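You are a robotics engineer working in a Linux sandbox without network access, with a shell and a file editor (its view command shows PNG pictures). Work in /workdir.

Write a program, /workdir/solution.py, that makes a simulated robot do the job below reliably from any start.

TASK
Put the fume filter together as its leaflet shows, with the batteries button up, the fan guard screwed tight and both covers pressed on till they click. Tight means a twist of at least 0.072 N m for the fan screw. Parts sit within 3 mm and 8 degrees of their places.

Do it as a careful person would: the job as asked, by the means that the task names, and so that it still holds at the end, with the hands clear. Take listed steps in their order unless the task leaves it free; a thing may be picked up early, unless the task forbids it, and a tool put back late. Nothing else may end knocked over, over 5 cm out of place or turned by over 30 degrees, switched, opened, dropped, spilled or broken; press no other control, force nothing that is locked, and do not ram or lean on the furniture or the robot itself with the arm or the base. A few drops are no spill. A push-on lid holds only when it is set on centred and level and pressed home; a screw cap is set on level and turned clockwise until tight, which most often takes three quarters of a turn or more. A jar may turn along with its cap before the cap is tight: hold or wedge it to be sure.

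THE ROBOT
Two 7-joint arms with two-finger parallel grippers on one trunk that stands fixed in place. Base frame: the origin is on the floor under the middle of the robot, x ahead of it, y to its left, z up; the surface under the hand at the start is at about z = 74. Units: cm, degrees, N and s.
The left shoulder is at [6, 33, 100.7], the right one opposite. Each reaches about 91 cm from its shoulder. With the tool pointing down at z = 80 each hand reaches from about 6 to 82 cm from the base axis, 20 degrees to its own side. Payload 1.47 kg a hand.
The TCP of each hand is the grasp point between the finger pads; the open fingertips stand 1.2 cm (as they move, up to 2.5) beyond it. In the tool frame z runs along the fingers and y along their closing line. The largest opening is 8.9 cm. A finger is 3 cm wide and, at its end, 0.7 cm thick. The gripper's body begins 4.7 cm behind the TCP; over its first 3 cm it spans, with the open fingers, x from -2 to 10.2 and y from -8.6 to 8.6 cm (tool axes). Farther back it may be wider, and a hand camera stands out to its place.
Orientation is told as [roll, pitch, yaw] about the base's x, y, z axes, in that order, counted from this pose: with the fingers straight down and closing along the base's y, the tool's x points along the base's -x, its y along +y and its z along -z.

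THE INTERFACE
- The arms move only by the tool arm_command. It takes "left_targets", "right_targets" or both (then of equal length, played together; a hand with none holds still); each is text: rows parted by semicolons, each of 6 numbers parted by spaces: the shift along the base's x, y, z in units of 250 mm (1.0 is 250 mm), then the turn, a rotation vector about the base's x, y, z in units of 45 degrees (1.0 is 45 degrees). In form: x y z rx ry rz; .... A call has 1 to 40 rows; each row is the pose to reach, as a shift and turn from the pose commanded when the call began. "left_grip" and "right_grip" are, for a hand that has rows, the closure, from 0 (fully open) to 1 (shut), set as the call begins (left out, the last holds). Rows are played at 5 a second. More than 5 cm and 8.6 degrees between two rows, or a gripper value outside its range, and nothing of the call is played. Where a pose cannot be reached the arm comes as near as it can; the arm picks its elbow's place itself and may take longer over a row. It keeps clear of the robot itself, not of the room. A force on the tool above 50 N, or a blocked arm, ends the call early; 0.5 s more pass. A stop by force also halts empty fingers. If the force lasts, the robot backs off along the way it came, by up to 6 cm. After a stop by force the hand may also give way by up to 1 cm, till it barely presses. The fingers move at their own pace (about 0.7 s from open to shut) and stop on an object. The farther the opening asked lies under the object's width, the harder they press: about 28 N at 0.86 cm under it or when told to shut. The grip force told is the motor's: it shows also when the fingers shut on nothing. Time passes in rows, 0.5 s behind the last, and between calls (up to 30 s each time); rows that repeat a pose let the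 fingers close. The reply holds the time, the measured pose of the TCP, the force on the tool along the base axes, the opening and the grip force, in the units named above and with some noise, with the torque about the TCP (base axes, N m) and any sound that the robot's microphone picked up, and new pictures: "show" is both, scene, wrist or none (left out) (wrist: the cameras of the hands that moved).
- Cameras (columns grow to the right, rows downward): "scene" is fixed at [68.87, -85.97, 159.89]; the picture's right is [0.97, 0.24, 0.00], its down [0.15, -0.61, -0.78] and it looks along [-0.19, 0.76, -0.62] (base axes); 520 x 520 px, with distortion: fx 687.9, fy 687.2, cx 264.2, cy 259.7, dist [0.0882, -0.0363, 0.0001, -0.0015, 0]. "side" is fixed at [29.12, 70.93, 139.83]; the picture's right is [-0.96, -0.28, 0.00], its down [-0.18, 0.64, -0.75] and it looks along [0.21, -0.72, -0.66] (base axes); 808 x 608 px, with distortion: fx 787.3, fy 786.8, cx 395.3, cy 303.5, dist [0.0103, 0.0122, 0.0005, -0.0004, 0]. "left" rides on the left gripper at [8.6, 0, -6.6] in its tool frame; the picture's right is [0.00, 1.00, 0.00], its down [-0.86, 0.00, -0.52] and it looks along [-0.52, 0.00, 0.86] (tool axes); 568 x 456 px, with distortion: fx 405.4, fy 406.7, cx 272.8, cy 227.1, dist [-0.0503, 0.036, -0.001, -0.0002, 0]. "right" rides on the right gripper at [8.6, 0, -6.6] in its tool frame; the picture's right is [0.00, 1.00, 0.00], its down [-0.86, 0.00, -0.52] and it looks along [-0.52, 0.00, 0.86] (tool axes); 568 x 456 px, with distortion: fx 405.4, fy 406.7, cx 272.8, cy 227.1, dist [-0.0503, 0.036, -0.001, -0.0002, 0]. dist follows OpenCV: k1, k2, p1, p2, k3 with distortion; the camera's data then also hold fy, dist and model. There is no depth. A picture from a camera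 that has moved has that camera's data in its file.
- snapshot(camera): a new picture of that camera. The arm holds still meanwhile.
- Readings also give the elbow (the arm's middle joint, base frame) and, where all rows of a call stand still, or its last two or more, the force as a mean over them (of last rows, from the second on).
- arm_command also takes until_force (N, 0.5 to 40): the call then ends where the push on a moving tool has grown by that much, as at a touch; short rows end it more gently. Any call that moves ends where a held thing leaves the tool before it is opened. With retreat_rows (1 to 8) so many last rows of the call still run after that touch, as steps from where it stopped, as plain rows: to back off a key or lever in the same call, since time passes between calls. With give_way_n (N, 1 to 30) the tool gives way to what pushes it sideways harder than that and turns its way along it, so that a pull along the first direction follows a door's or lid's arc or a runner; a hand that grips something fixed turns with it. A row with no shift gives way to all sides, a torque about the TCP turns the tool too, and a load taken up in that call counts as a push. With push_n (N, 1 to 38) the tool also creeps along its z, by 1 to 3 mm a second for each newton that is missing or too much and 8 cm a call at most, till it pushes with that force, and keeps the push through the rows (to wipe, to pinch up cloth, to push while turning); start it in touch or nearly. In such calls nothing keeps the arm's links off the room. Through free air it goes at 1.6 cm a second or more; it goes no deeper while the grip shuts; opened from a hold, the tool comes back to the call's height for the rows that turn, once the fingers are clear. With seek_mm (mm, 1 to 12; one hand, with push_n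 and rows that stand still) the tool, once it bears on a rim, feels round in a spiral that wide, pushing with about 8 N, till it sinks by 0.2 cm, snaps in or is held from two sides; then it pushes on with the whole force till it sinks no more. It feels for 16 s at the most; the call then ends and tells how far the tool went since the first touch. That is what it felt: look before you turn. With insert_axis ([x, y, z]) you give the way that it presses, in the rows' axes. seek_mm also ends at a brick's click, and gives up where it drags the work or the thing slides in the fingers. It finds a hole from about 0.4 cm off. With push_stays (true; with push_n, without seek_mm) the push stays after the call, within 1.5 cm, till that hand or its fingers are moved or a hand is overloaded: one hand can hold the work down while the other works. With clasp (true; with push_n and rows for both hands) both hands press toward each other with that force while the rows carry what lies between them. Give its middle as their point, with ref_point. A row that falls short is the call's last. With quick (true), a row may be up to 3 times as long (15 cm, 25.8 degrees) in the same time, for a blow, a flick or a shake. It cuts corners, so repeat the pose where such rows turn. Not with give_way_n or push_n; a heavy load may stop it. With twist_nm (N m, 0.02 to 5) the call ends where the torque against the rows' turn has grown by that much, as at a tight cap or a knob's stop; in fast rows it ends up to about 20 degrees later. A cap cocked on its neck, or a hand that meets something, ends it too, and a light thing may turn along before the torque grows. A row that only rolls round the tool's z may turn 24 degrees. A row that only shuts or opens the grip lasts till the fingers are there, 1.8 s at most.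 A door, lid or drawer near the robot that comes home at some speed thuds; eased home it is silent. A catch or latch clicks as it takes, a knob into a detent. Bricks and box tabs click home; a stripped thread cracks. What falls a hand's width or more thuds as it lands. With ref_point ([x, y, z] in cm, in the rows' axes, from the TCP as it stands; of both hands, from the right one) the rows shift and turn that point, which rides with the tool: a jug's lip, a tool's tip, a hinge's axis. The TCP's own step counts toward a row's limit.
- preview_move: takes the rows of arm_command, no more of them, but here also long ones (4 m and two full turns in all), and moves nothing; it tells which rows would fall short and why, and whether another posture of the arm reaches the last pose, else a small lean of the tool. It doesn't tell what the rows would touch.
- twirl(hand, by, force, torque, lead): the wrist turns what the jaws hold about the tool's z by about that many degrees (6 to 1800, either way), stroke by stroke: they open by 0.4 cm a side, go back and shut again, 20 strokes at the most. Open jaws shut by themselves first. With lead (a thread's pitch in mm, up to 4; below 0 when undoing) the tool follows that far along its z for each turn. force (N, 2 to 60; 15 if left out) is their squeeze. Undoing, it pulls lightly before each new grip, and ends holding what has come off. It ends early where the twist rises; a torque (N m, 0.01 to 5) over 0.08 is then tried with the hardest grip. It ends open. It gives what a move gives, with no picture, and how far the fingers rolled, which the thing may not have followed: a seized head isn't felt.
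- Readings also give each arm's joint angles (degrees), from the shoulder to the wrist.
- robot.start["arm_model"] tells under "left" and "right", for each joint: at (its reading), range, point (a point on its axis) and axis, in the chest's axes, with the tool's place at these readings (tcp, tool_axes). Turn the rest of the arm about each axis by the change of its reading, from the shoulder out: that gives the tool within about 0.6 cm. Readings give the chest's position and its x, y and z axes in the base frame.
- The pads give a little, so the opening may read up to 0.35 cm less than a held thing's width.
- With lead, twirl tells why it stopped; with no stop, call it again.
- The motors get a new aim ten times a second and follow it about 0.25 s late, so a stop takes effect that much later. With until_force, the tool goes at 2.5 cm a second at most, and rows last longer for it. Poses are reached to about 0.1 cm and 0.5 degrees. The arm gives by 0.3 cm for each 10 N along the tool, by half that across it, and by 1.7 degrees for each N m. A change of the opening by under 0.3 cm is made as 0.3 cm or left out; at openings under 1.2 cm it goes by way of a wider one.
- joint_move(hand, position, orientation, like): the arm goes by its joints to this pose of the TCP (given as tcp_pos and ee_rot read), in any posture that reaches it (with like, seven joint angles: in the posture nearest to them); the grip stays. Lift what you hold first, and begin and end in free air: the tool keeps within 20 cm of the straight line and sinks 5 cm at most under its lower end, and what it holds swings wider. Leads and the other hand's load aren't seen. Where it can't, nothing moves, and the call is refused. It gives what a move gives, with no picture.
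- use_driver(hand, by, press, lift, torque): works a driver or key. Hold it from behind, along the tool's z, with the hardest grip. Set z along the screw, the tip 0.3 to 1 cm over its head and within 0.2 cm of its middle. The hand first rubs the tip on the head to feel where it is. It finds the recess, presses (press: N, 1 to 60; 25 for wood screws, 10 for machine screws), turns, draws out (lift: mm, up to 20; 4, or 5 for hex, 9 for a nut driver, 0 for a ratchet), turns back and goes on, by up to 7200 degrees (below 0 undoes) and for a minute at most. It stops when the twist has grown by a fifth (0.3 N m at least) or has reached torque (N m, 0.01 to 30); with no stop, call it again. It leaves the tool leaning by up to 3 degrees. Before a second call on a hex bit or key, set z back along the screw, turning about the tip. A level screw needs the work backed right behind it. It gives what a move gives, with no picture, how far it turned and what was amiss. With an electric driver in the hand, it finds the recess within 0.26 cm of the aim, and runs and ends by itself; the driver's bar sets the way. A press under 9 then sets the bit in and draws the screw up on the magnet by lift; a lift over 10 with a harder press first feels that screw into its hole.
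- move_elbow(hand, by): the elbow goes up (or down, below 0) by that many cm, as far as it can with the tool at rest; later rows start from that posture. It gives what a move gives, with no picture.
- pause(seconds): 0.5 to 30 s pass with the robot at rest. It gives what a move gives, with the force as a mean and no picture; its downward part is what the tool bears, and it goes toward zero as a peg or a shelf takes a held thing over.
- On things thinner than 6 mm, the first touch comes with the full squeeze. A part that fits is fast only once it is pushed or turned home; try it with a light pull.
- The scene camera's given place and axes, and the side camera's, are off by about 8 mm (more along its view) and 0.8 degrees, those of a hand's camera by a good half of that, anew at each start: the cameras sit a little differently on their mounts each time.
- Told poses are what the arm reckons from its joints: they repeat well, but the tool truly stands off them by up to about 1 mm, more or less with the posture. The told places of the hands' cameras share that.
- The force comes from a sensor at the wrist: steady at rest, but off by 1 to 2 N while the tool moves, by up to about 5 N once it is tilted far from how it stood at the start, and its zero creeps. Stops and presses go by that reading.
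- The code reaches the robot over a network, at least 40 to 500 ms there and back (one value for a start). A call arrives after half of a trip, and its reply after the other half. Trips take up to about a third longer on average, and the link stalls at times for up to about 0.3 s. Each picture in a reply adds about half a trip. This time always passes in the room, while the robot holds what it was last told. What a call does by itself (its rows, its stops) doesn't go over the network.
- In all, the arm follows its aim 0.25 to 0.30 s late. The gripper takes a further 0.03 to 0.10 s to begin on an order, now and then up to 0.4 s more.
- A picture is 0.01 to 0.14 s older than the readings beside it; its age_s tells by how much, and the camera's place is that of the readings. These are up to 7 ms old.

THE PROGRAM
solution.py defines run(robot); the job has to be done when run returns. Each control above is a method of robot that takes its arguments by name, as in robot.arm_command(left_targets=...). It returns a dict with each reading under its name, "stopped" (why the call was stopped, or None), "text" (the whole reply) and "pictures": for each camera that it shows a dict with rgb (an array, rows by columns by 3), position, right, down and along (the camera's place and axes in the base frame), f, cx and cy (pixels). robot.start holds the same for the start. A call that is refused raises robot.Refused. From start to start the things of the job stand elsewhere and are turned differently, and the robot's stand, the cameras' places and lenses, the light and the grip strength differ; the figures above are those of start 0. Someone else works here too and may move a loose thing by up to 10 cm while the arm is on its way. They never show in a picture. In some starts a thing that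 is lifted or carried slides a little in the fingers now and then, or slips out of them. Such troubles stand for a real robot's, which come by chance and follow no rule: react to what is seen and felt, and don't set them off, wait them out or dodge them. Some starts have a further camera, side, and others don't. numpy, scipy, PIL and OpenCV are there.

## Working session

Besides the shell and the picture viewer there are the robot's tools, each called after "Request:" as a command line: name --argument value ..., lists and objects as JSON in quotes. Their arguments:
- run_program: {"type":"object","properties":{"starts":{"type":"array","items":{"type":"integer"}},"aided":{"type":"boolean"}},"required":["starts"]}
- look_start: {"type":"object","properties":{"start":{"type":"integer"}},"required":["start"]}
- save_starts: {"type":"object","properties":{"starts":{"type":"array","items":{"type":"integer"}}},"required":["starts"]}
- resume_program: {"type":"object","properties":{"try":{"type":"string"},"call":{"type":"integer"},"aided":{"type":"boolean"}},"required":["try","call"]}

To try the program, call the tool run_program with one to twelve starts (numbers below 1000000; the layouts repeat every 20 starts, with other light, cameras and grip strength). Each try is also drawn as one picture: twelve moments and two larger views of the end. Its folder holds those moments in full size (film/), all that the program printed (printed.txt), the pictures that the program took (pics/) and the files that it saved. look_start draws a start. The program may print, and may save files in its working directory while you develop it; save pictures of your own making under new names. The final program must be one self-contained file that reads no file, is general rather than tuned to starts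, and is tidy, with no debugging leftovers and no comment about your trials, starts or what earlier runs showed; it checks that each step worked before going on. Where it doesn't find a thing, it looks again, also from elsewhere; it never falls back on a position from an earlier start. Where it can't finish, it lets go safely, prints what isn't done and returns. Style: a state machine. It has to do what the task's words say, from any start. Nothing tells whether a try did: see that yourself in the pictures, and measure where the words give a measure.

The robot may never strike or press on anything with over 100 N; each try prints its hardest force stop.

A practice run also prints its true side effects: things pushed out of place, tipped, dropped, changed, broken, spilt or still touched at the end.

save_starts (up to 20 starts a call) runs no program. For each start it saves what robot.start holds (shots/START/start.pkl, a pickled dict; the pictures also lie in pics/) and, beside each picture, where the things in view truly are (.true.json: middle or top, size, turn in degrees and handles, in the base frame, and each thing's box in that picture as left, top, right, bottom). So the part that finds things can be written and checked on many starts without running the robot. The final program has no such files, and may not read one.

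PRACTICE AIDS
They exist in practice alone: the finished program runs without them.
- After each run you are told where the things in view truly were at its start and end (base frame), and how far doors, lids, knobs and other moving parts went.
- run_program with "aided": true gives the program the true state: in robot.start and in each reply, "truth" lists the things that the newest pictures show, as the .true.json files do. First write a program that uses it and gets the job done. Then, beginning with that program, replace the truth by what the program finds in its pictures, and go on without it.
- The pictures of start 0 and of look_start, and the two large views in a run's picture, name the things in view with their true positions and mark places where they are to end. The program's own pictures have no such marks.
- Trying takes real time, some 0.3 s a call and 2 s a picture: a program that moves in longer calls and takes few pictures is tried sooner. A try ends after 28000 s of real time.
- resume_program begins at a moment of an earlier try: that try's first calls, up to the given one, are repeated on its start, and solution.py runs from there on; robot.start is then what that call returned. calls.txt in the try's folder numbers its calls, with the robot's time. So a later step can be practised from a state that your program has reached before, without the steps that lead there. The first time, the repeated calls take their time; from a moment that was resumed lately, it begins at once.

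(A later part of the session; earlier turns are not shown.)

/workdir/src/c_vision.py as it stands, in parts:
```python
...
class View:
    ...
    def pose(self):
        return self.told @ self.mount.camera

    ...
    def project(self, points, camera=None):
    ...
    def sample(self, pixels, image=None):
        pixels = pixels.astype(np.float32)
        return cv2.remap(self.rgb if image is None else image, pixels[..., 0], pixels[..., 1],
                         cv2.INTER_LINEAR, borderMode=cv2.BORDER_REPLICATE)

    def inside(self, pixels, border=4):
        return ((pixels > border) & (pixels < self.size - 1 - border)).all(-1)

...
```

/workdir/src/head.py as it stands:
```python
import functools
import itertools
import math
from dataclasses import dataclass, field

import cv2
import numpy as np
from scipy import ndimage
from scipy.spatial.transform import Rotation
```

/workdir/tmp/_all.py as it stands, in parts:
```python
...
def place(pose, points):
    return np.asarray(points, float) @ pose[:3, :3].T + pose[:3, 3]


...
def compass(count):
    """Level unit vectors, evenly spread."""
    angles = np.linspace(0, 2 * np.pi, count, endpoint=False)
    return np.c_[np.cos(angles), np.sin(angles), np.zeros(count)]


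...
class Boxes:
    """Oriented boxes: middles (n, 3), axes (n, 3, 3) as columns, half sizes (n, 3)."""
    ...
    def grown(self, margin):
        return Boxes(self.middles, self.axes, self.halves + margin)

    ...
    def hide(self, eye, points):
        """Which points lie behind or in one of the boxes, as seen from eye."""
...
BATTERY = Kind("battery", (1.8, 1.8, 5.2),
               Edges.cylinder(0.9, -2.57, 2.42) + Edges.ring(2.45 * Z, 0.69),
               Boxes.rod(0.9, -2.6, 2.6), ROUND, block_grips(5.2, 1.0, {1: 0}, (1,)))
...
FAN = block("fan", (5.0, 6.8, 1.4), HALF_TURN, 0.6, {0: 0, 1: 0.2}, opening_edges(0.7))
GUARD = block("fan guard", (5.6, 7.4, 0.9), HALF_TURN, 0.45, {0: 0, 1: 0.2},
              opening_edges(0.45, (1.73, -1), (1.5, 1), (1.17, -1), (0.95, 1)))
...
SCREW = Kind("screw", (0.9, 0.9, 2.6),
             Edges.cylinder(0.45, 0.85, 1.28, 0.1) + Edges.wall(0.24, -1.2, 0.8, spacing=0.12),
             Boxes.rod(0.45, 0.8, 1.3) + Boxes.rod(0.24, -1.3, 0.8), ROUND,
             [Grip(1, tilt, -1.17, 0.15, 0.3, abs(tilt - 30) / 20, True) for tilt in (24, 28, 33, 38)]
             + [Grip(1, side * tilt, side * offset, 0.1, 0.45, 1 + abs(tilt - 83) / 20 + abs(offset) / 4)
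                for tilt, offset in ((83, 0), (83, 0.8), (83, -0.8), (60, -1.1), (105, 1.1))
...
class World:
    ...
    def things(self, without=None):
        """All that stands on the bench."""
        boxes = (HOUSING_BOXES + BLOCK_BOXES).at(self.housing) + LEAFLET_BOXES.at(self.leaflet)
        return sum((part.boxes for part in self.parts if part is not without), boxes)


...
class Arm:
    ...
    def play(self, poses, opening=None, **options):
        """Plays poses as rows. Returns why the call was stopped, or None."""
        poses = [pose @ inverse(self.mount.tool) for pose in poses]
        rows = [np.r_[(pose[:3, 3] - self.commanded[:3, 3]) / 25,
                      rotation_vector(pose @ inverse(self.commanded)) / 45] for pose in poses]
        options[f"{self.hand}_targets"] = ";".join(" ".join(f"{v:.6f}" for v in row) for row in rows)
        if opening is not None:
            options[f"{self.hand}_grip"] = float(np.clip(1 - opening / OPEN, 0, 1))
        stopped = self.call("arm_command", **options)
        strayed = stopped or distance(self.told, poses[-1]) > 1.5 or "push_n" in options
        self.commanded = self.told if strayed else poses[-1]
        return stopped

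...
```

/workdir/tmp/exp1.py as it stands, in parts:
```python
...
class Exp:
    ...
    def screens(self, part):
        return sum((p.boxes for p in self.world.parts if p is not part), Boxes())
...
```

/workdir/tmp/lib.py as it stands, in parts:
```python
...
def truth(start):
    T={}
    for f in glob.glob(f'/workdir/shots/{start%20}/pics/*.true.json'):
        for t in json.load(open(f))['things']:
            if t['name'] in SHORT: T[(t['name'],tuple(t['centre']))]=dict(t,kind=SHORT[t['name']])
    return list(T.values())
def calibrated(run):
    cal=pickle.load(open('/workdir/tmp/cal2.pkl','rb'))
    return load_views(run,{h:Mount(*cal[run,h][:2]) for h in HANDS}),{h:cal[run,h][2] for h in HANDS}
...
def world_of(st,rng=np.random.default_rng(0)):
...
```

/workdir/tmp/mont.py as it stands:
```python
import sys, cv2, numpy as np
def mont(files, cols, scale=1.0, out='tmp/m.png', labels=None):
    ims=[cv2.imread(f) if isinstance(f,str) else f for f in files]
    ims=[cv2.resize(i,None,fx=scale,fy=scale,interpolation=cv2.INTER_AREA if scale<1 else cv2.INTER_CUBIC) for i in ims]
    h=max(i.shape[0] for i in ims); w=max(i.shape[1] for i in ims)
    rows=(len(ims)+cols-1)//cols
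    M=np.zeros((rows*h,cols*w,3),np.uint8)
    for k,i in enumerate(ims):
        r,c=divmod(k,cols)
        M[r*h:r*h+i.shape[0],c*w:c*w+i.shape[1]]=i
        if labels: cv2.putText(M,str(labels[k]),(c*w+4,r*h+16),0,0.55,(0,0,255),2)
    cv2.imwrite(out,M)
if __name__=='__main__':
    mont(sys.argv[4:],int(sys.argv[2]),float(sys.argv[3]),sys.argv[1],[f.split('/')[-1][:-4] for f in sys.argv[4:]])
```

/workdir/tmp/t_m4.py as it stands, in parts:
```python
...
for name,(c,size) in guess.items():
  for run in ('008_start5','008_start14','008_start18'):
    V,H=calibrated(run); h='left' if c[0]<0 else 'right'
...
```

```bash
cd /workdir; for s in 4 9; do echo "--- $s"; grep -v '^  #' runs/009_start$s/log.txt | cut -c1-260; done
```

```text
--- 4
cal right [ 0.334 -0.123 -0.531 -0.408  0.413  0.007] [ 0.004  0.002  0.008 -0.003 -0.003  0.009] [ 61.547   7.574  78.497   0.063  -0.035 -89.882]
cal left [-0.425  0.36  -0.545 -0.263  0.333 -0.148] [-0.011 -0.018 -0.008  0.004  0.004  0.019] [ 61.4     7.474  78.5     0.072  -0.051 -89.897]
SAVED 28 setup
===== battery
seen battery [-0.105  0.01  -0.004 -0.009  0.015  0.073] 0.77 88
at take [0.005 0.005 0.061 0.091 0.017 0.092]
in hand [-0.057  0.031  0.017 -0.127  0.257  0.   ] 0.44 48
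housing [-0.034  0.007  0.026  0.005 -0.023  0.033] 0.97 159
hover [-0.016 -0.131  4.576  0.234 -0.105 -0.064]
low [ 0.02  -0.042  3.728 -0.494 -0.116 -0.061]
enter [ 0.018  0.068  3.066  0.26  -0.008 -0.064]
down [ 0.043 -0.001 -0.044  0.234 -0.105 -0.064]
after [-0.026  0.003 -0.179  0.511 -0.085 -0.062] 0.73 49
SAVED 44 battery
===== battery
seen battery [-0.097  0.049 -0.006 -0.021 -0.012 -0.607] 0.81 88
at take [ 0.095 -0.008  0.016  0.125  0.016 -0.089]
in hand [-0.028  0.019  0.018 -0.082 -0.437 -0.001] 0.48 47
housing [-0.072 -0.005  0.023 -0.005 -0.01   0.003] 0.95 286
hover [-0.004 -0.053  4.581 -0.531  0.325  0.287]
low [-0.055 -0.025  3.799 -0.11  -0.146  0.086]
enter [ 0.043  0.056  2.979 -0.06  -0.059 -0.013]
down [ 0.091  0.073 -0.061  0.014 -0.333 -0.015]
after [ 0.142 -0.07  -0.182  0.529 -0.159 -0.016] 0.78 49
SAVED 60 battery
===== yellow filter
seen yellow filter [ 0.017 -0.106  0.009  0.009 -0.004  0.134] 0.9 104
at take [ 0.096 -0.071  0.044  0.113 -0.092  0.052]
in hand [ 0.029  0.005 -0.076 -0.019 -0.402  0.012] 0.8 71
housing [ 0.043  0.024  0.011  0.003 -0.034 -0.2  ] 0.95 230
hover [-0.11  -0.04   4.696 -0.066 -0.386  0.166]
low [0.016 0.025 3.825 0.034 0.015 0.165]
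enter [ 0.026  0.049  3.025  0.134  0.013 -0.335]
down [-0.011  0.039  0.055  0.034  0.114 -0.335]
after [-0.076 -0.073  0.051  0.024  0.486  0.018] 0.93 58
SAVED 76 yellow filter
===== carbon cartridge
seen carbon cartridge [-0.005 -0.091  0.011  0.025  0.007  0.378] 0.88 108
at take [-0.016 -0.049  0.006  0.228 -0.203 -0.203]
in hand [-0.039 -0.001 -0.067 -0.022 -0.348  0.03 ] 0.81 72
housing [ 0.041 -0.047  0.018  0.002 -0.033 -0.018] 0.85 192
hover [-0.029  0.031  4.679  0.038 -0.52   0.067]
low [ 0.047  0.022  3.771  0.238 -0.12   0.066]
enter [-0.046  0.053  3.043 -0.062  0.08   0.067]
down [-0.067  0.069  0.073 -0.062  0.08   0.067]
after [-0.096 -0.045  0.043 -0.097  0.682  0.077] 0.97 57
SAVED 92 carbon cartridge
===== carbon cartridge
seen carbon cartridge [-0.06  -0.079  0.009 -0.01   0.019  0.392] 0.88 108
at take [ 0.074 -0.038  0.005 -0.006 -0.014  0.311]
in hand [-0.039 -0.01  -0.097  0.054 -0.452 -0.036] 0.77 72
housing [ 0.054 -0.072  0.023  0.003 -0.002  0.016] 0.79 140
hover [-0.02  -0.014  4.672 -0.04  -0.545 -0.102]
low [-0.002  0.002  3.766 -0.239  0.155 -0.101]
enter [-0.082  0.045  2.966  0.161  0.154 -0.104]
down [-0.045  0.051  0.086  0.161  0.054 -0.104]
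after [-0.102 -0.02   0.022  0.052  0.739  0.084] 1.0 58
SAVED 108 carbon cartridge
===== fan
seen fan [ 0.016 -0.103 -0.009 -0.001  0.053  0.363] 0.81 213
at take [-0.002 -0.045 -0.01   0.203 -0.149 -0.318]
in hand [-0.079 -0.004 -0.002  0.005  0.833  0.024] 0.71 180
housing [ 0.032 -0.087  0.002 -0.001 -0.004  0.009] 0.69 78
hover [ 0.002  0.057  1.393 -0.087  0.677  0.145]
low [-0.062 -0.045  0.525 -0.086 -0.123  0.045]
enter [-0.071  0.019  0.414  0.014  0.177  0.146]
seek [-0.105 -0.02  -0.046  0.715  0.575 -0.246] .8, -100.7]
right_elbow: [-8.5, -57.01, 110.69]
left joints allow a turn about the tool's z of: [320.0, -80.0]
the left tool went since the first touch: [-0.14, 0.06, -0.43]
chest position: [-0.0, -0.01, 100.71]
chest axes: [[1.0, 0.0, 0.0], [0.0, 1.0, 0.0], [0.0, 0.0, 1.0]]
stopped in row 1 (left hand): it sank and bears again, or is held from two sides; the commanded pose is now the measured one
down [-0.068 -0.01  -0.047  0.715  0.675 -0.246]
after [-0.1   -0.121  0.006  0.031  1.078 -0.143] 0.82 197
SAVED 126 fan
===== fan guard
seen fan guard [-0.118 -0.001 -0.018  0.025 -0.007  0.023] 0.97 348
at take [ 0.005 -0.012 -0.001 -0.21   0.022  0.132]
in hand [-0.003 -0.007  0.068  0.11  -0.347 -0.062] 0.95 312
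housing [-0.092 -0.09  -0.003  0.     0.002 -0.103] 0.82 72
hover [ 0.077  0.091  1.585  0.393 -0.023 -0.047]
low [ 0.04  -0.007  0.815 -0.107  0.178 -0.048]
enter [-0.03  -0.02   0.645 -0.207  0.178  0.252]
seek [-0.003  0.199  0.075  0.093 -0.023 -0.047]  -118.9]
right_elbow: [34.89, -31.09, 107.7]
right joints allow a turn about the tool's z of: [290.0, -50.0]
the right tool went since the first touch: [0.21, -0.06, -0.51]
chest position: [-0.0, -0.01, 100.71]
chest axes: [[1.0, 0.0, 0.0], [0.0, 1.0, 0.0], [0.0, 0.0, 1.0]]
stopped in row 1 (right hand): it sank and bears again, or is held from two sides; the commanded pose is now the measured one
down [-0.006  0.209  0.075  0.093  0.077 -0.047]
after [-0.021  0.265  0.115  0.407 -0.046  0.034] 0.97 348
SAVED 145 fan guard
--- 9
cal right [ 0.106  0.185  0.838 -0.344  0.218 -0.021] [ 0.004 -0.011 -0.006 -0.004 -0.003 -0.01 ] [ 51.579   7.532  78.563   0.102   0.003 -89.903]
cal left [-0.027  0.263  0.058 -0.358  0.197  0.05 ] [-0.005 -0.007 -0.002  0.007 -0.003 -0.011] [ 51.398   7.454  78.439   0.136  -0.042 -90.008]
SAVED 28 setup
===== battery
seen battery [ 0.05  -0.064 -0.005  0.021  0.002 -0.128] 0.82 88
at take [ 0.004 -0.05   0.012 -0.172  0.201 -0.238]
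in hand [-0.054 -0.027  0.051  0.152  0.371 -0.002] 0.73 51
housing [-0.032 -0.002  0.008  0.005  0.005  0.088] 0.94 161
hover [ 0.067  0.057  4.5   -0.032  0.202 -0.105]
low [-0.019  0.074  3.79  -0.032  0.202 -0.105]
enter [ 0.026 -0.045  3.451  0.003 -0.306  0.395]
seek [ 0.02   0.007 -0.179  0.073 -0.179  1.895] 0.01]
right_grip_width: 8.88
right_finger_force: 0.0
right_joint angles: [55.8, -81.1, -40.7, 131.4, -46.4, 117.2, -97.6]
right_elbow: [-7.1, -58.41, 109.09]
left joints allow a turn about the tool's z of: [330.0, -60.0]
the left tool went since the first touch: [-0.02, 0.06, -0.08]
chest position: [-0.04, -0.01, 100.68]
chest axes: [[1.0, 0.0, 0.0003], [0.0, 1.0, 0.0001], [-0.0003, -0.0001, 1.0]]
down [ 0.013  0.021 -0.189  0.197 -0.249  1.496]
after [-0.015  0.054 -0.156  0.262 -0.132  1.492] 0.78 49
SAVED 46 battery
===== battery
seen battery [ 0.01   0.113 -0.004 -0.018  0.031 -0.144] 0.74 88
at take [ 0.119 -0.008  0.468  0.339  0.308  0.645]
in hand [ 0.034 -0.005  0.024 -0.063 -0.311  0.   ] 0.61 44
housing [-0.025 -0.031  0.011 -0.007 -0.01  -0.071] 0.97 253
hover [ 0.119  0.062  4.053  0.295  0.018 -0.464]
low [ 0.009  0.036  3.793 -0.267  0.307  0.33 ]
enter [ 0.005  0.024  3.442  0.012 -0.119  0.236]
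seek [-0.028  0.048  0.331 -1.347 -0.873 -0.671] 17.1, -97.7]
right_elbow: [-7.1, -58.3, 109.19]
left joints allow a turn about the tool's z of: [230.0, -160.0]
the left tool went since the first touch: [-0.18, 0.06, 0.06]
chest position: [-0.02, -0.0, 100.68]
chest axes: [[1.0, 0.0, 0.0], [0.0, 1.0, 0.0], [0.0, 0.0, 1.0]]
stopped in row 1 (left hand): it sank and bears again, or is held from two sides; the commanded pose is now the measured one
down [-0.046  0.038  0.311 -1.275 -0.804 -0.671]
after [-0.012 -0.105  0.034 -1.209 -0.774 -0.675] 0.75 51
SAVED 64 battery
===== yellow filter
seen yellow filter [ 0.041 -0.129  0.009  0.009  0.003  0.42 ] 0.71 104
at take [-0.046  0.003  0.018 -0.002  0.001  0.209]
in hand [ 0.023 -0.006 -0.053 -0.036 -1.218  0.046] 0.92 72
housing [ 0.028 -0.057  0.012  0.004 -0.006  0.134] 1.0 203
hover [-0.024  0.029  4.576  0.155  1.168 -0.159]
low [ 0.03   0.015  3.718 -0.046 -0.032  0.041]
enter [ 0.011  0.006  3.049  0.154 -0.032  0.045]
down [ 0.044  0.018  0.048 -0.046 -0.032 -0.059]
after [ 0.083 -0.041  0.033 -0.037  0.716  0.074] 0.95 58
SAVED 80 yellow filter
===== carbon cartridge
seen carbon cartridge [-0.101  0.065 -0.     0.01  -0.034  0.006] 0.83 108
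at take [ 0.041  0.103  0.05   0.017  0.431 -0.105]
in hand [ 0.    -0.01  -0.08  -0.001 -0.226  0.013] 0.75 72
housing [ 0.06  -0.086  0.004  0.    -0.008  0.031] 1.0 201
hover [ 0.1   -0.048  4.675  0.009 -0.309  0.275]
low [ 0.027 -0.016  3.794 -0.492 -0.11   0.277]
enter [ 0.028 -0.01   2.982  0.308  0.191 -0.226]
down [ 0.015 -0.034  0.072  0.308  0.191 -0.226]
after [-0.055  0.043 -0.012  0.172  1.684 -0.229] 0.95 62
SAVED 96 carbon cartridge
===== carbon cartridge
seen carbon cartridge [ 0.024 -0.049 -0.002  0.005  0.046 -0.289] 0.89 108
at take [ 0.024 -0.024  0.092 -0.309  0.043 -0.199]
in hand [ 0.015 -0.007 -0.056  0.008 -0.362  0.008] 0.77 72
housing [ 0.022 -0.117  0.003 -0.002 -0.013  0.028] 0.83 128
hover [ 0.095 -0.071  4.656 -0.085  0.155  0.082]
low [-0.116  0.021  3.786 -0.085  0.155  0.082]
enter [-0.    -0.103  3.047  0.215  0.056 -0.417]
down [ 0.037 -0.089  0.147  0.015  0.056 -0.418]
after [ 0.111 -0.147  0.102  0.053 -0.332 -0.339] 1.0 56
SAVED 113 carbon cartridge
===== fan
seen fan [ 0.024  0.048 -0.013  0.069  0.001  0.052] 0.88 206
at take [ 0.029 -0.085  0.019  0.095  0.128 -0.159]
in hand [ 0.102  0.01   0.114 -0.009  0.987 -0.004] 0.19 146
housing [ 0.033 -0.117 -0.037 -0.001  0.007  0.078] 0.92 75
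hover [-0.029  0.153  1.348  0.993  0.016  0.239]
low [-0.062 -0.05   0.598  0.194 -0.385  0.243]
enter [ 0.041  0.037 -0.143 -0.107  0.314  0.133]
down [ 0.035  0.007 -0.183 -0.107  0.214  0.234]
after [-0.145  0.442  0.034  1.285  0.525  0.085] 0.31 206
SAVED 129 fan
===== fan guard
seen fan guard [-0.076 -0.104 -0.064  0.042 -0.002  0.466] 0.98 348
at take [ 0.008  0.105  0.018  0.1    0.555 -0.344]
in hand [ 0.006 -0.003  0.062 -0.021 -0.433 -0.01 ] 0.7 313
housing [ 0.013 -0.115  0.     0.001  0.003  0.145] 0.85 62
hover [-0.035  0.057  1.63  -0.254  0.106 -0.119]
low [ 0.019 -0.006  0.961  0.246  0.005 -0.219]
enter [ 0.047  0.045  0.041 -0.255  0.106  0.281]
down [-0.013  0.005 -0.249 -0.255  0.106  0.281]
after [-0.048  0.081 -0.419 -0.224 -0.038  0.301] 0.95 264
SAVED 145 fan guard
```

```bash
cd /workdir; sed -n '/SAVED 28/,/SAVED 64/p' runs/009_start9/log.txt | grep '^  #' | cut -c1-250 | sed 's/arm_comma//; s/the commanded pose is now the measured one//'; echo; sed -n '/SAVED 113/,/SAVED 129/p' runs/009_start9/log.txt | grep '^  #' | cut -c1-200 | sed 's/arm_comma//' | head -8; grep -o 'j3=[-0-9.]*' runs/009_start4/log.txt | tr '\n' ' ' | sed 's/j3=//g'
```

```text
  #29 t=63.3 l  n=1 {'left_grip': 0.595} p=[51.61, 8.21, 87.37] r=[0.1, 0.2, -90.1] f=[-0.1, 0.3, -0.5] w=3.59 j3=11.9  {"left joints allow a turn about the tool's z of": [330.0, -60.0]}
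  #30 t=65.0 l  n=4 {} p=[41.87, 9.81, 87.72] r=[0.3, 0.2, -95.9] f=[0.0, 0.0, -0.5] w=3.59 j3=14.5  {"left joints allow a turn about the tool's z of": [290.0, -50.0]}
  #31 look left w=3.59
  #32 t=69.0 l  n=7 {'until_force': 4} p=[41.78, 9.79, 81.14] r=[0.2, 0.2, -95.9] f=[-0.1, 0.0, -0.4] w=3.59 j3=14.2  {"left joints allow a turn about the tool's z of": [330.0, -60.0]}
  #33 t=70.5 l  n=1 {'left_grip': 0.899} p=[41.78, 9.79, 81.12] r=[0.2, 0.2, -95.9] f=[0.0, 0.0, -0.8] w=1.81 j3=14.2  {"left joints allow a turn about the tool's z of": [330.0, -60.0]}
  #34 t=71.7 l  n=2 {} p=[41.82, 9.79, 84.18] r=[0.2, 0.2, -95.9] f=[0.0, 0.1, -1.2] w=1.81 j3=14.5  {"left joints allow a turn about the tool's z of": [290.0, -50.0]}
  #35 t=74.2 l  n=8 {} p=[50.23, 14.87, 86.09] r=[0.3, 0.1, -89.8] f=[-0.2, 0.3, -0.7] w=1.81 j3=9.2  {"left joints allow a turn about the tool's z of": [330.0, -60.0]}
  #36 look left w=1.81
  #37 t=75.7 l  n=1 {} p=[50.22, 14.87, 85.9] r=[0.3, 0.1, -89.8] f=[0.3, 0.0, -0.7] w=1.81 j3=9.2  {"left joints allow a turn about the tool's z of": [330.0, -60.0]}
  #38 t=76.7 l  n=1 {} p=[50.17, 14.99, 85.59] r=[0.3, 0.1, -89.8] f=[0.1, 0.2, -0.7] w=1.81 j3=9.1  {"left joints allow a turn about the tool's z of": [330.0, -60.0]}
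  #39 t=77.7 l  n=1 {} p=[50.27, 14.95, 85.38] r=[0.3, 0.1, -89.8] f=[-0.4, 0.4, -0.8] w=1.81 j3=9.1  {"left joints allow a turn about the tool's z of": [330.0, -60.0]}
  #40 t=79.1 l  n=2 {'until_force': 3} p=[50.15, 14.97, 85.04] r=[0.2, -0.4, -89.3] f=[-0.3, 0.6, -0.6] w=1.76 j3=9.1 stopped in row 2 (left hand): the force on the tool changed by as much as was asked; the commanded pose now lies on the row
  #41 look left w=1.76
  #42 t=99.0 l  n=1 {'push_n': 8, 'seek_mm': 3} p=[50.2, 14.96, 81.41] r=[0.3, -0.3, -87.8] f=[-3.7, 0.8, 9.6] w=1.76 j3=7.5  {"left joints allow a turn about the tool's z of": [330.0, -60.0], 'the left tool went since the first touch': [-0.
  #43 t=100.0 l  n=1 {'until_force': 4} p=[50.21, 14.97, 81.4] r=[0.4, -0.4, -88.2] f=[-3.7, 0.7, 11.1] w=1.76 j3=7.6  {"left joints allow a turn about the tool's z of": [330.0, -60.0]}
  #44 t=101.8 l  n=1 {'left_grip': 0.719} p=[50.21, 14.97, 81.4] r=[0.3, -0.3, -88.2] f=[-0.2, 0.1, -0.3] w=2.48 j3=7.6  {"left joints allow a turn about the tool's z of": [330.0, -60.0]}
  #45 t=103.3 l  n=3 {} p=[50.18, 15.15, 86.82] r=[0.3, -0.3, -88.2] f=[-0.1, 0.2, -0.7] w=2.48 j3=7.8  {"left joints allow a turn about the tool's z of": [290.0, -60.0]}
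  #46 look left w=2.48
  #47 t=105.4 l  n=1 {'left_grip': 0.595} p=[50.18, 15.14, 86.77] r=[0.3, -0.3, -88.7] f=[-0.2, -0.1, -0.4] w=3.56 j3=7.9  {"left joints allow a turn about the tool's z of": [290.0, -60.0]}
  #48 t=107.5 l  n=6 {} p=[61.59, 27.19, 87.19] r=[-0.3, 0.3, -89.9] f=[0.0, 0.1, -0.3] w=3.56 j3=1.7  {"left joints allow a turn about the tool's z of": [310.0, -80.0]}
  #49 look left w=3.56
  #50 t=111.4 l  n=7 {'until_force': 4} p=[61.51, 27.05, 80.68] r=[-0.3, 0.3, -89.8] f=[-0.1, 0.6, -0.2] w=3.56 j3=1.3  {"left joints allow a turn about the tool's z of": [310.0, -110.0]}
  #51 t=112.9 l  n=1 {'left_grip': 0.899} p=[61.51, 27.07, 80.68] r=[-0.2, 0.3, -89.8] f=[0.1, 0.6, -0.2] w=1.81 j3=1.3  {"left joints allow a turn about the tool's z of": [310.0, -110.0]}
  #52 t=114.1 l  n=2 {} p=[61.49, 27.07, 83.6] r=[-0.3, 0.3, -89.8] f=[0.1, -0.1, -0.9] w=1.81 j3=1.2  {"left joints allow a turn about the tool's z of": [310.0, -110.0]}
  #53 t=118.6 l  n=18 {} p=[52.71, 14.97, 85.18] r=[-0.3, 0.5, 178.8] f=[-0.2, 0.2, -0.6] w=1.81 j3=16.9  {"left joints allow a turn about the tool's z of": [230.0, -160.0]}
  #54 look left w=1.81
  #55 t=120.1 l  n=1 {} p=[52.72, 14.98, 85.07] r=[-0.3, 0.5, 178.8] f=[-0.1, 0.0, -0.1] w=1.81 j3=16.9  {"left joints allow a turn about the tool's z of": [230.0, -160.0]}
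  #56 t=121.1 l  n=1 {} p=[52.7, 14.87, 85.09] r=[-0.3, 0.6, 178.8] f=[-0.2, 0.4, -0.3] w=1.81 j3=16.9  {"left joints allow a turn about the tool's z of": [230.0, -160.0]}
  #57 t=122.2 l  n=1 {} p=[52.64, 14.91, 84.92] r=[0.3, 0.7, 179.6] f=[-0.3, 0.2, -0.4] w=1.81 j3=16.9  {"left joints allow a turn about the tool's z of": [230.0, -150.0]}
  #58 t=123.6 l  n=2 {'until_force': 3} p=[52.64, 14.87, 84.57] r=[-0.2, 0.8, 179.5] f=[-0.1, 0.2, -0.4] w=1.81 j3=16.7 stopped in row 2 (left hand): the force on the tool changed by as much as was asked; the commanded pose now lies on the r
  #59 look left w=1.81
  #60 t=136.1 l  n=1 {'push_n': 8, 'seek_mm': 3} p=[52.52, 14.89, 81.46] r=[0.2, 2.3, 178.6] f=[0.6, 0.4, -0.2] w=1.81 j3=15.7 stopped in row 1 (left hand): it sank and bears again, or is held from two sides; the commanded pose is now the me
  #61 t=137.4 l  n=2 {'until_force': 4} p=[52.52, 14.87, 81.44] r=[0.2, 2.2, 178.6] f=[-0.2, 0.7, -0.1] w=1.81 j3=15.6 stopped in row 2 (left hand): the force on the tool changed by as much as was asked; the commanded pose now lies on the ro
  #62 t=138.7 l  n=1 {'left_grip': 0.719} p=[52.52, 14.87, 81.43] r=[0.2, 2.2, 178.6] f=[-0.3, 0.3, -0.5] w=2.48 j3=15.7  {"left joints allow a turn about the tool's z of": [230.0, -160.0]}
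  #63 t=140.1 l  n=3 {} p=[52.43, 14.89, 87.47] r=[0.2, 2.2, 178.6] f=[-0.2, 0.2, -0.4] w=2.48 j3=16.8  {"left joints allow a turn about the tool's z of": [230.0, -150.0]}
  #64 look left w=2.48

  #114 t=222.9 r  n=1 {'right_grip': 0.235} p=[51.28, 7.37, 87.38] r=[0.1, 0.3, -90.4] f=[0.5, 0.0, 0.0] w=6.8 j3=-55.4  {"right joints allow a turn about the tool's z of": [260.0, -120.0]}
  #115 t=225.6 r  n=8 {} p=[32.12, -7.22, 84.29] r=[0.1, 0.3, -89.9] f=[0.0, 0.0, 0.0] w=6.8 j3=-106.5  {"right joints allow a turn about the tool's z of": [270.0, -120.0]}
  #116 look right w=6.8
  #117 t=229.4 r  n=7 {'until_force': 4} p=[32.15, -7.13, 77.82] r=[-0.1, 0.2, -89.8] f=[0.4, -0.1, -0.1] w=6.8 j3=-75.9  {"right joints allow a turn about the tool's z of": [270.0, -120.0]}
  #118 t=230.9 r  n=1 {'right_grip': 0.539} p=[32.15, -7.14, 77.83] r=[-0.1, 0.2, -89.9] f=[0.3, -0.2, 0.1] w=4.13 j3=-76.0  {"right joints allow a turn about the tool's z of": [270.0, -120.0
  #119 t=232.1 r  n=2 {} p=[32.17, -7.15, 80.85] r=[0.0, 0.3, -89.9] f=[0.0, 0.3, 0.0] w=4.08 j3=-95.0  {"right joints allow a turn about the tool's z of": [270.0, -120.0]}
  #120 t=236.4 r  n=17 {} p=[51.54, 2.02, 82.86] r=[-0.1, 0.2, -179.6] f=[0.3, -0.4, 0.4] w=4.08 j3=-64.7  {"right joints allow a turn about the tool's z of": [170.0, -200.0]}
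  #121 look right w=4.08
-1.9 -4.0 4.2 9.7 -6.8 8.6 -26.8 -35.8 -41.3 28.8 32.6 16.0 30.5 -0.6 -12.1 -12.1 -15.1 -13.8 -13.8 -14.4 -13.5 -13.5 -13.4 -13.2 -13.3 -12.8 -12.8 -13.7 -13.7 -14.8 -13.9 -14.0 -14.2 -3.4 -3.3 -3.5 -3.3 -3.3 -3.1 -3.1 -3.2 -3.2 -21.7 -19.9 -19.9 -20.8 -12.5 -12.5 -12.6 -12.5 -12.3 -11.9 -11.9 -12.7 -12.7 -12.0 -11.1 -11.1 -11.5 -11.1 -11.1 -11.3 -11.2 -11.2 -10.8 -10.8 -11.6 -11.5 -25.6 -23.6 -23.6 -24.7 -10.5 -10.4 -10.6 -10.5 -10.6 -10.2 -10.2 -10.9 -10.9 -10.3 -9.0 -9.1 -9.8 -8.2 -8.1 -7.8 -7.8 -8.0 -8.3 -8.3 -8.3 -8.9 -37.9 -41.3 -101.7 -105.7 -105.7 -103.8 -102.6 -102.7 -102.7 -102.9 -103.0 -103.4 -103.4 -103.4 -100.6 
```

View /workdir/runs/009_start9/film.png

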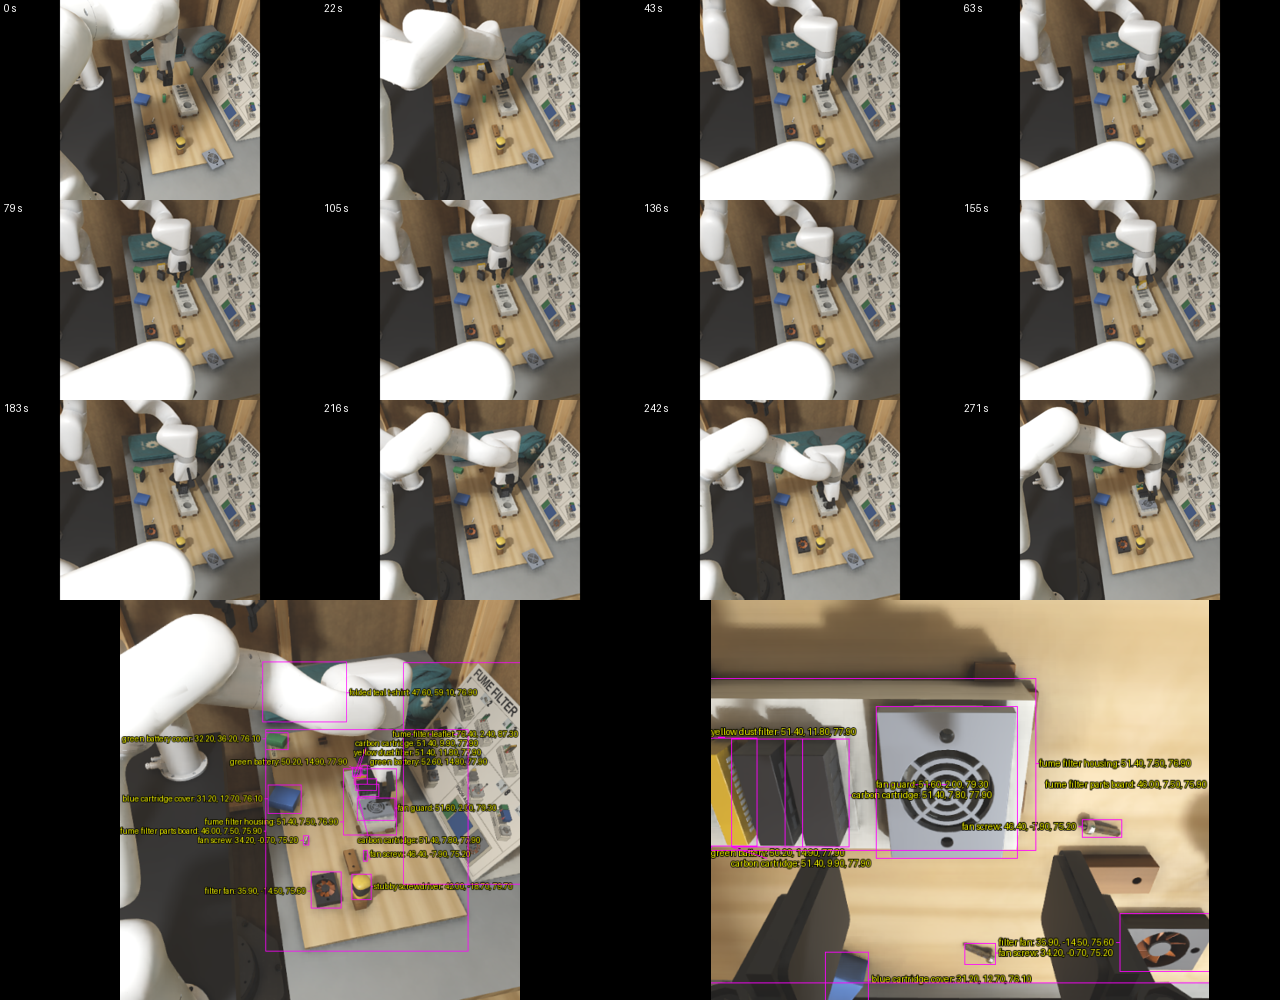

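```bash
cd /workdir/tmp; cat > t_s1.py <<'EOF'
from lib import *
rows=[]
for run,st in (('008_start5',5),('008_start14',14),('008_start18',18)):
    V,H=calibrated(run)
    for t in truth(st):
        if t['kind']=='screw':
            c=np.array(t['centre'])
            vs=sorted([v for v in V if v.inside(v.project(c),40) and v.sample(v.project(c)[None,None],v.free)[0,0]],key=lambda v:np.linalg.norm(v.eye-c))
            for v in (vs[0],vs[1],vs[-1]):
                xs=np.arange(-2.5,2.5,1/24); P=np.stack([*np.meshgrid(xs,xs),np.zeros((120,120))],-1)+c
                im=v.sample(v.project(P)); L=np.log(im+6)
                bg=np.median(L.reshape(-1,3),0); d=L-bg
                chroma=cv2.GaussianBlur(d[...,2]-d[...,0],(0,0),1); lum=d.mean(2)
                g=lambda a:np.repeat(np.clip(a,0,255).astype(np.uint8)[...,None],3,2)
                rows.append(np.hstack([im[...,::-1].astype(np.uint8),g(128+chroma*300),g(128+lum*150)]))
mont(rows,3,1.3,'m.png')
EOF
python3 t_s1.py
```

```text
(no output)
```

View /workdir/tmp/m.png

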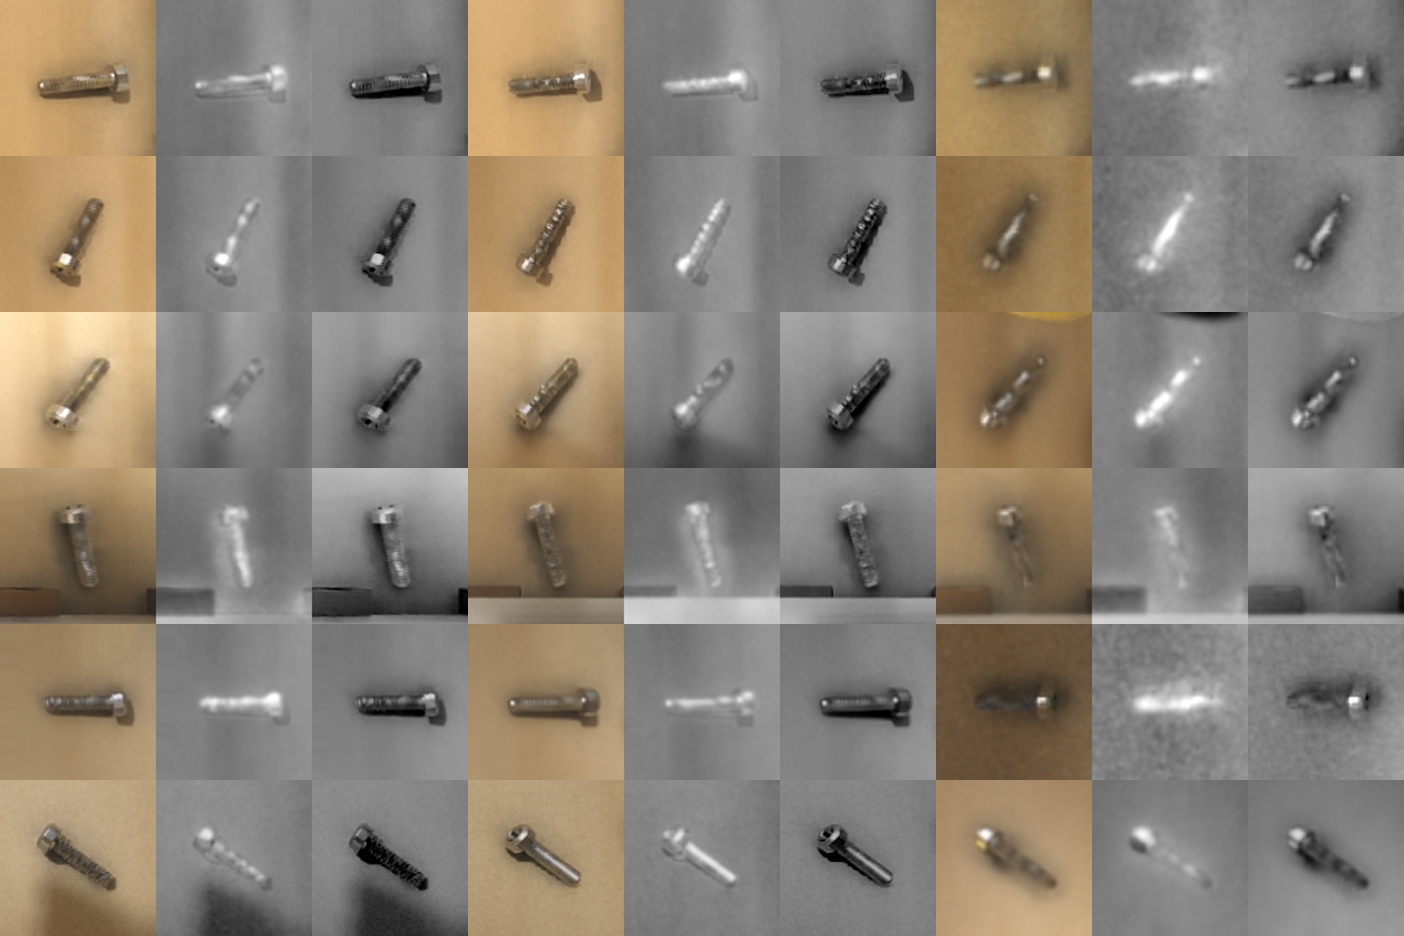

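```bash
cd /workdir/tmp; cat > t_col.py <<'EOF'
from lib import *
import collections
S=collections.defaultdict(list)
for run,st in (('008_start5',5),('008_start14',14),('008_start18',18)):
    V,H=calibrated(run); w=world_of(st)
    for v in V:
        Hh=H[v.hand]; free=v.free
        def take(name,pts,screens):
            px=v.project(pts); ok=v.inside(px)&~screens.hide(v.eye,pts)
            if ok.sum()<3: return
            px=px[ok]; px=px[v.sample(px[None],free)[0]>0]
            if len(px)>2: S[name,run[4:]+v.hand[0]].append(v.sample(px[None],v.soft)[0])
        allb=w.things()
        rng=np.random.default_rng(0)
        take('wood',place(Hh,np.c_[rng.uniform(-32,32,900),rng.uniform(-19,10,900),np.full(900,-3.59)]),allb.grown(.3))
        take('table',place(Hh,np.c_[rng.uniform(-32,32,300),rng.uniform(11.5,13,300),np.full(300,-4.49)]),allb.grown(.3))
        take('deck',place(Hh,np.c_[rng.uniform(-9,2,50),rng.choice([-3.4,3.4],50),np.full(50,.01)]),Boxes())
        for p in w.parts:
            if p.pose[2,2]<.99 or p.kind is SCREW: continue
            s=np.array(p.kind.size)/2
            pts=rng.uniform(-.7,.7,(40,3))*s; pts[:,2]=s[2]
            if p.kind in(FAN,GUARD):
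                if p.kind is FAN: take('blades',place(p.pose,compass(30)*1.5+.6*Z),Boxes())
                pts[:,0]=rng.choice([-1,1],40)*rng.uniform(1.2,2,40); pts[:,1]=rng.choice([-1,1],40)*2.8
            if p.kind is BATTERY: pts=rng.uniform(-.4,.4,(40,3))+(0,0,-1.5)
            take(p.kind.name,place(p.pose,pts),w.things(p))
for name in dict.fromkeys(k[0] for k in S):
    print(name)
    for (n,cam),v in S.items():
        if n!=name: continue
        a=np.concatenate(v)+4; q=lambda x:np.percentile(x,[5,50,95]).round(2)
        print('   ',cam.ljust(9),'g-r',q(np.log(a[:,1]/a[:,0])),'b-r',q(np.log(a[:,2]/a[:,0])),'max',q(a.max(1)).round())
EOF
python3 t_col.py
```

```text
wood
    start5r   g-r [-0.24 -0.17 -0.09] b-r [-0.68 -0.53 -0.35] max [124. 185. 255.]
    start5l   g-r [-0.27 -0.21 -0.18] b-r [-0.67 -0.57 -0.48] max [116. 195. 222.]
    start14r  g-r [-0.24 -0.17 -0.08] b-r [-0.62 -0.47 -0.28] max [125. 186. 259.]
    start14l  g-r [-0.19 -0.14 -0.11] b-r [-0.51 -0.41 -0.32] max [121. 207. 232.]
    start18r  g-r [-0.23 -0.16 -0.12] b-r [-0.6  -0.46 -0.35] max [ 90. 154. 210.]
    start18l  g-r [-0.22 -0.16 -0.13] b-r [-0.54 -0.44 -0.36] max [104. 178. 204.]
table
    start5r   g-r [-0.08 -0.03  0.  ] b-r [-0.27 -0.14 -0.06] max [ 80. 120. 177.]
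    start5l   g-r [-0.19 -0.06 -0.05] b-r [-0.51 -0.15 -0.13] max [ 97. 145. 181.]
    start14r  g-r [-0.13 -0.04  0.  ] b-r [-0.38 -0.1  -0.  ] max [ 73. 104. 189.]
    start14l  g-r [-0.13  0.01  0.02] b-r [-0.38  0.    0.02] max [ 81. 138. 199.]
    start18r  g-r [-0.09 -0.03  0.01] b-r [-0.24 -0.11 -0.  ] max [ 61.  81. 137.]
    start18l  g-r [-0.15 -0.01  0.  ] b-r [-0.39 -0.02 -0.  ] max [102. 134. 170.]
deck
    start5r   g-r [-0.1  -0.07 -0.04] b-r [-0.33 -0.22 -0.16] max [152. 177. 213.]
    start5l   g-r [-0.09 -0.07 -0.06] b-r [-0.22 -0.17 -0.15] max [210. 237. 251.]
    start14r  g-r [-0.1  -0.05 -0.03] b-r [-0.24 -0.13 -0.06] max [157. 188. 250.]
    start14l  g-r [-0.02 -0.01 -0.01] b-r [-0.05 -0.04 -0.02] max [229. 242. 255.]
    start18r  g-r [-0.11 -0.06 -0.04] b-r [-0.28 -0.17 -0.1 ] max [117. 137. 169.]
    start18l  g-r [-0.03 -0.03 -0.02] b-r [-0.07 -0.06 -0.05] max [196. 222. 243.]
blades
    start5r   g-r [-0.55 -0.44 -0.13] b-r [-1.16 -0.81 -0.21] max [ 44. 110. 196.]
    start5l   g-r [-0.55 -0.44 -0.11] b-r [-0.99 -0.71 -0.17] max [ 41.  80. 123.]
    start14r  g-r [-0.55 -0.44 -0.12] b-r [-1.02 -0.72 -0.17] max [ 45.  94. 168.]
    start14l  g-r [-0.52 -0.44 -0.14] b-r [-0.96 -0.71 -0.22] max [ 46.  86. 138.]
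    start18r  g-r [-0.53 -0.39 -0.1 ] b-r [-1.   -0.62 -0.12] max [ 38.  71. 151.]
    start18l  g-r [-0.52 -0.45 -0.12] b-r [-0.99 -0.76 -0.14] max [ 41.  97. 162.]
fan
    start5r   g-r [-0.07 -0.04 -0.01] b-r [-0.16 -0.08 -0.05] max [ 61.  77. 106.]
    start5l   g-r [-0.11 -0.09 -0.07] b-r [-0.18 -0.16 -0.12] max [68. 74. 95.]
    start14r  g-r [-0.09 -0.06 -0.  ] b-r [-0.16 -0.1   0.02] max [ 60.  76. 140.]
    start14l  g-r [-0.04 -0.01  0.01] b-r [-0.07 -0.    0.03] max [ 69.  98. 145.]
    start18r  g-r [-0.09 -0.04  0.  ] b-r [-0.16 -0.07  0.01] max [41. 62. 92.]
    start18l  g-r [-0.03 -0.01 -0.  ] b-r [-0.02  0.01  0.03] max [ 68. 121. 136.]
carbon cartridge
    start5r   g-r [-0.13 -0.08 -0.05] b-r [-0.26 -0.17 -0.12] max [56. 62. 78.]
    start5l   g-r [-0.13 -0.1  -0.07] b-r [-0.22 -0.16 -0.13] max [ 64.  68. 120.]
    start14r  g-r [-0.1  -0.06 -0.04] b-r [-0.18 -0.09 -0.05] max [58. 70. 81.]
    start14l  g-r [-0.04 -0.01  0.01] b-r [-0.03  0.02  0.04] max [ 73.  94. 158.]
    start18r  g-r [-0.1  -0.07 -0.04] b-r [-0.18 -0.14 -0.09] max [48. 50. 57.]
    start18l  g-r [-0.06 -0.02 -0.01] b-r [-0.09 -0.01  0.02] max [ 80.  97. 144.]
blue cover
    start5r   g-r [0.26 0.29 0.3 ] b-r [0.57 0.62 0.65] max [166. 178. 187.]
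    start5l   g-r [0.07 0.23 0.27] b-r [0.22 0.56 0.62] max [ 77. 158. 181.]
    start14r  g-r [0.3  0.31 0.31] b-r [0.7  0.71 0.72] max [195. 204. 214.]
    start14l  g-r [0.13 0.29 0.33] b-r [0.4  0.69 0.75] max [169. 190. 215.]
    start18r  g-r [0.18 0.22 0.25] b-r [0.48 0.57 0.62] max [ 99. 104. 113.]
    start18l  g-r [0.13 0.28 0.3 ] b-r [0.4  0.69 0.73] max [ 96. 164. 187.]
fan guard
    start5r   g-r [0.   0.02 0.03] b-r [-0.01  0.02  0.03] max [174. 201. 214.]
    start14r  g-r [-0.05  0.02  0.02] b-r [-0.07  0.08  0.09] max [124. 208. 225.]
    start18r  g-r [-0.04  0.02  0.03] b-r [-0.07  0.08  0.09] max [ 90. 153. 175.]
green cover
    start5l   g-r [0.42 0.46 0.48] b-r [-0.01  0.02  0.04] max [114. 131. 149.]
    start18r  g-r [0.28 0.33 0.46] b-r [-0.1  -0.06  0.09] max [ 76.  83. 108.]
    start18l  g-r [0.3  0.49 0.53] b-r [0.1  0.16 0.18] max [134. 152. 180.]
yellow filter
    start5l   g-r [-0.28 -0.27 -0.25] b-r [-1.43 -1.38 -1.05] max [191. 201. 218.]
    start14l  g-r [-0.3  -0.21 -0.18] b-r [-1.23 -1.17 -0.86] max [143. 213. 220.]
    start18l  g-r [-0.28 -0.22 -0.2 ] b-r [-1.19 -1.17 -0.89] max [133. 191. 200.]
battery
    start5l   g-r [0.13 0.32 0.59] b-r [-0.32 -0.08  0.15] max [ 74. 128. 168.]
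    start14r  g-r [0.11 0.28 0.56] b-r [-0.24 -0.14  0.15] max [ 76. 102. 146.]
    start14l  g-r [0.19 0.3  0.47] b-r [-0.19 -0.1   0.08] max [ 80.  99. 170.]
    start18r  g-r [-0.06  0.25  0.46] b-r [-0.19 -0.05  0.08] max [ 45.  72. 102.]
    start18l  g-r [0.05 0.42 0.62] b-r [-0.2   0.06  0.26] max [ 82. 118. 153.]
```

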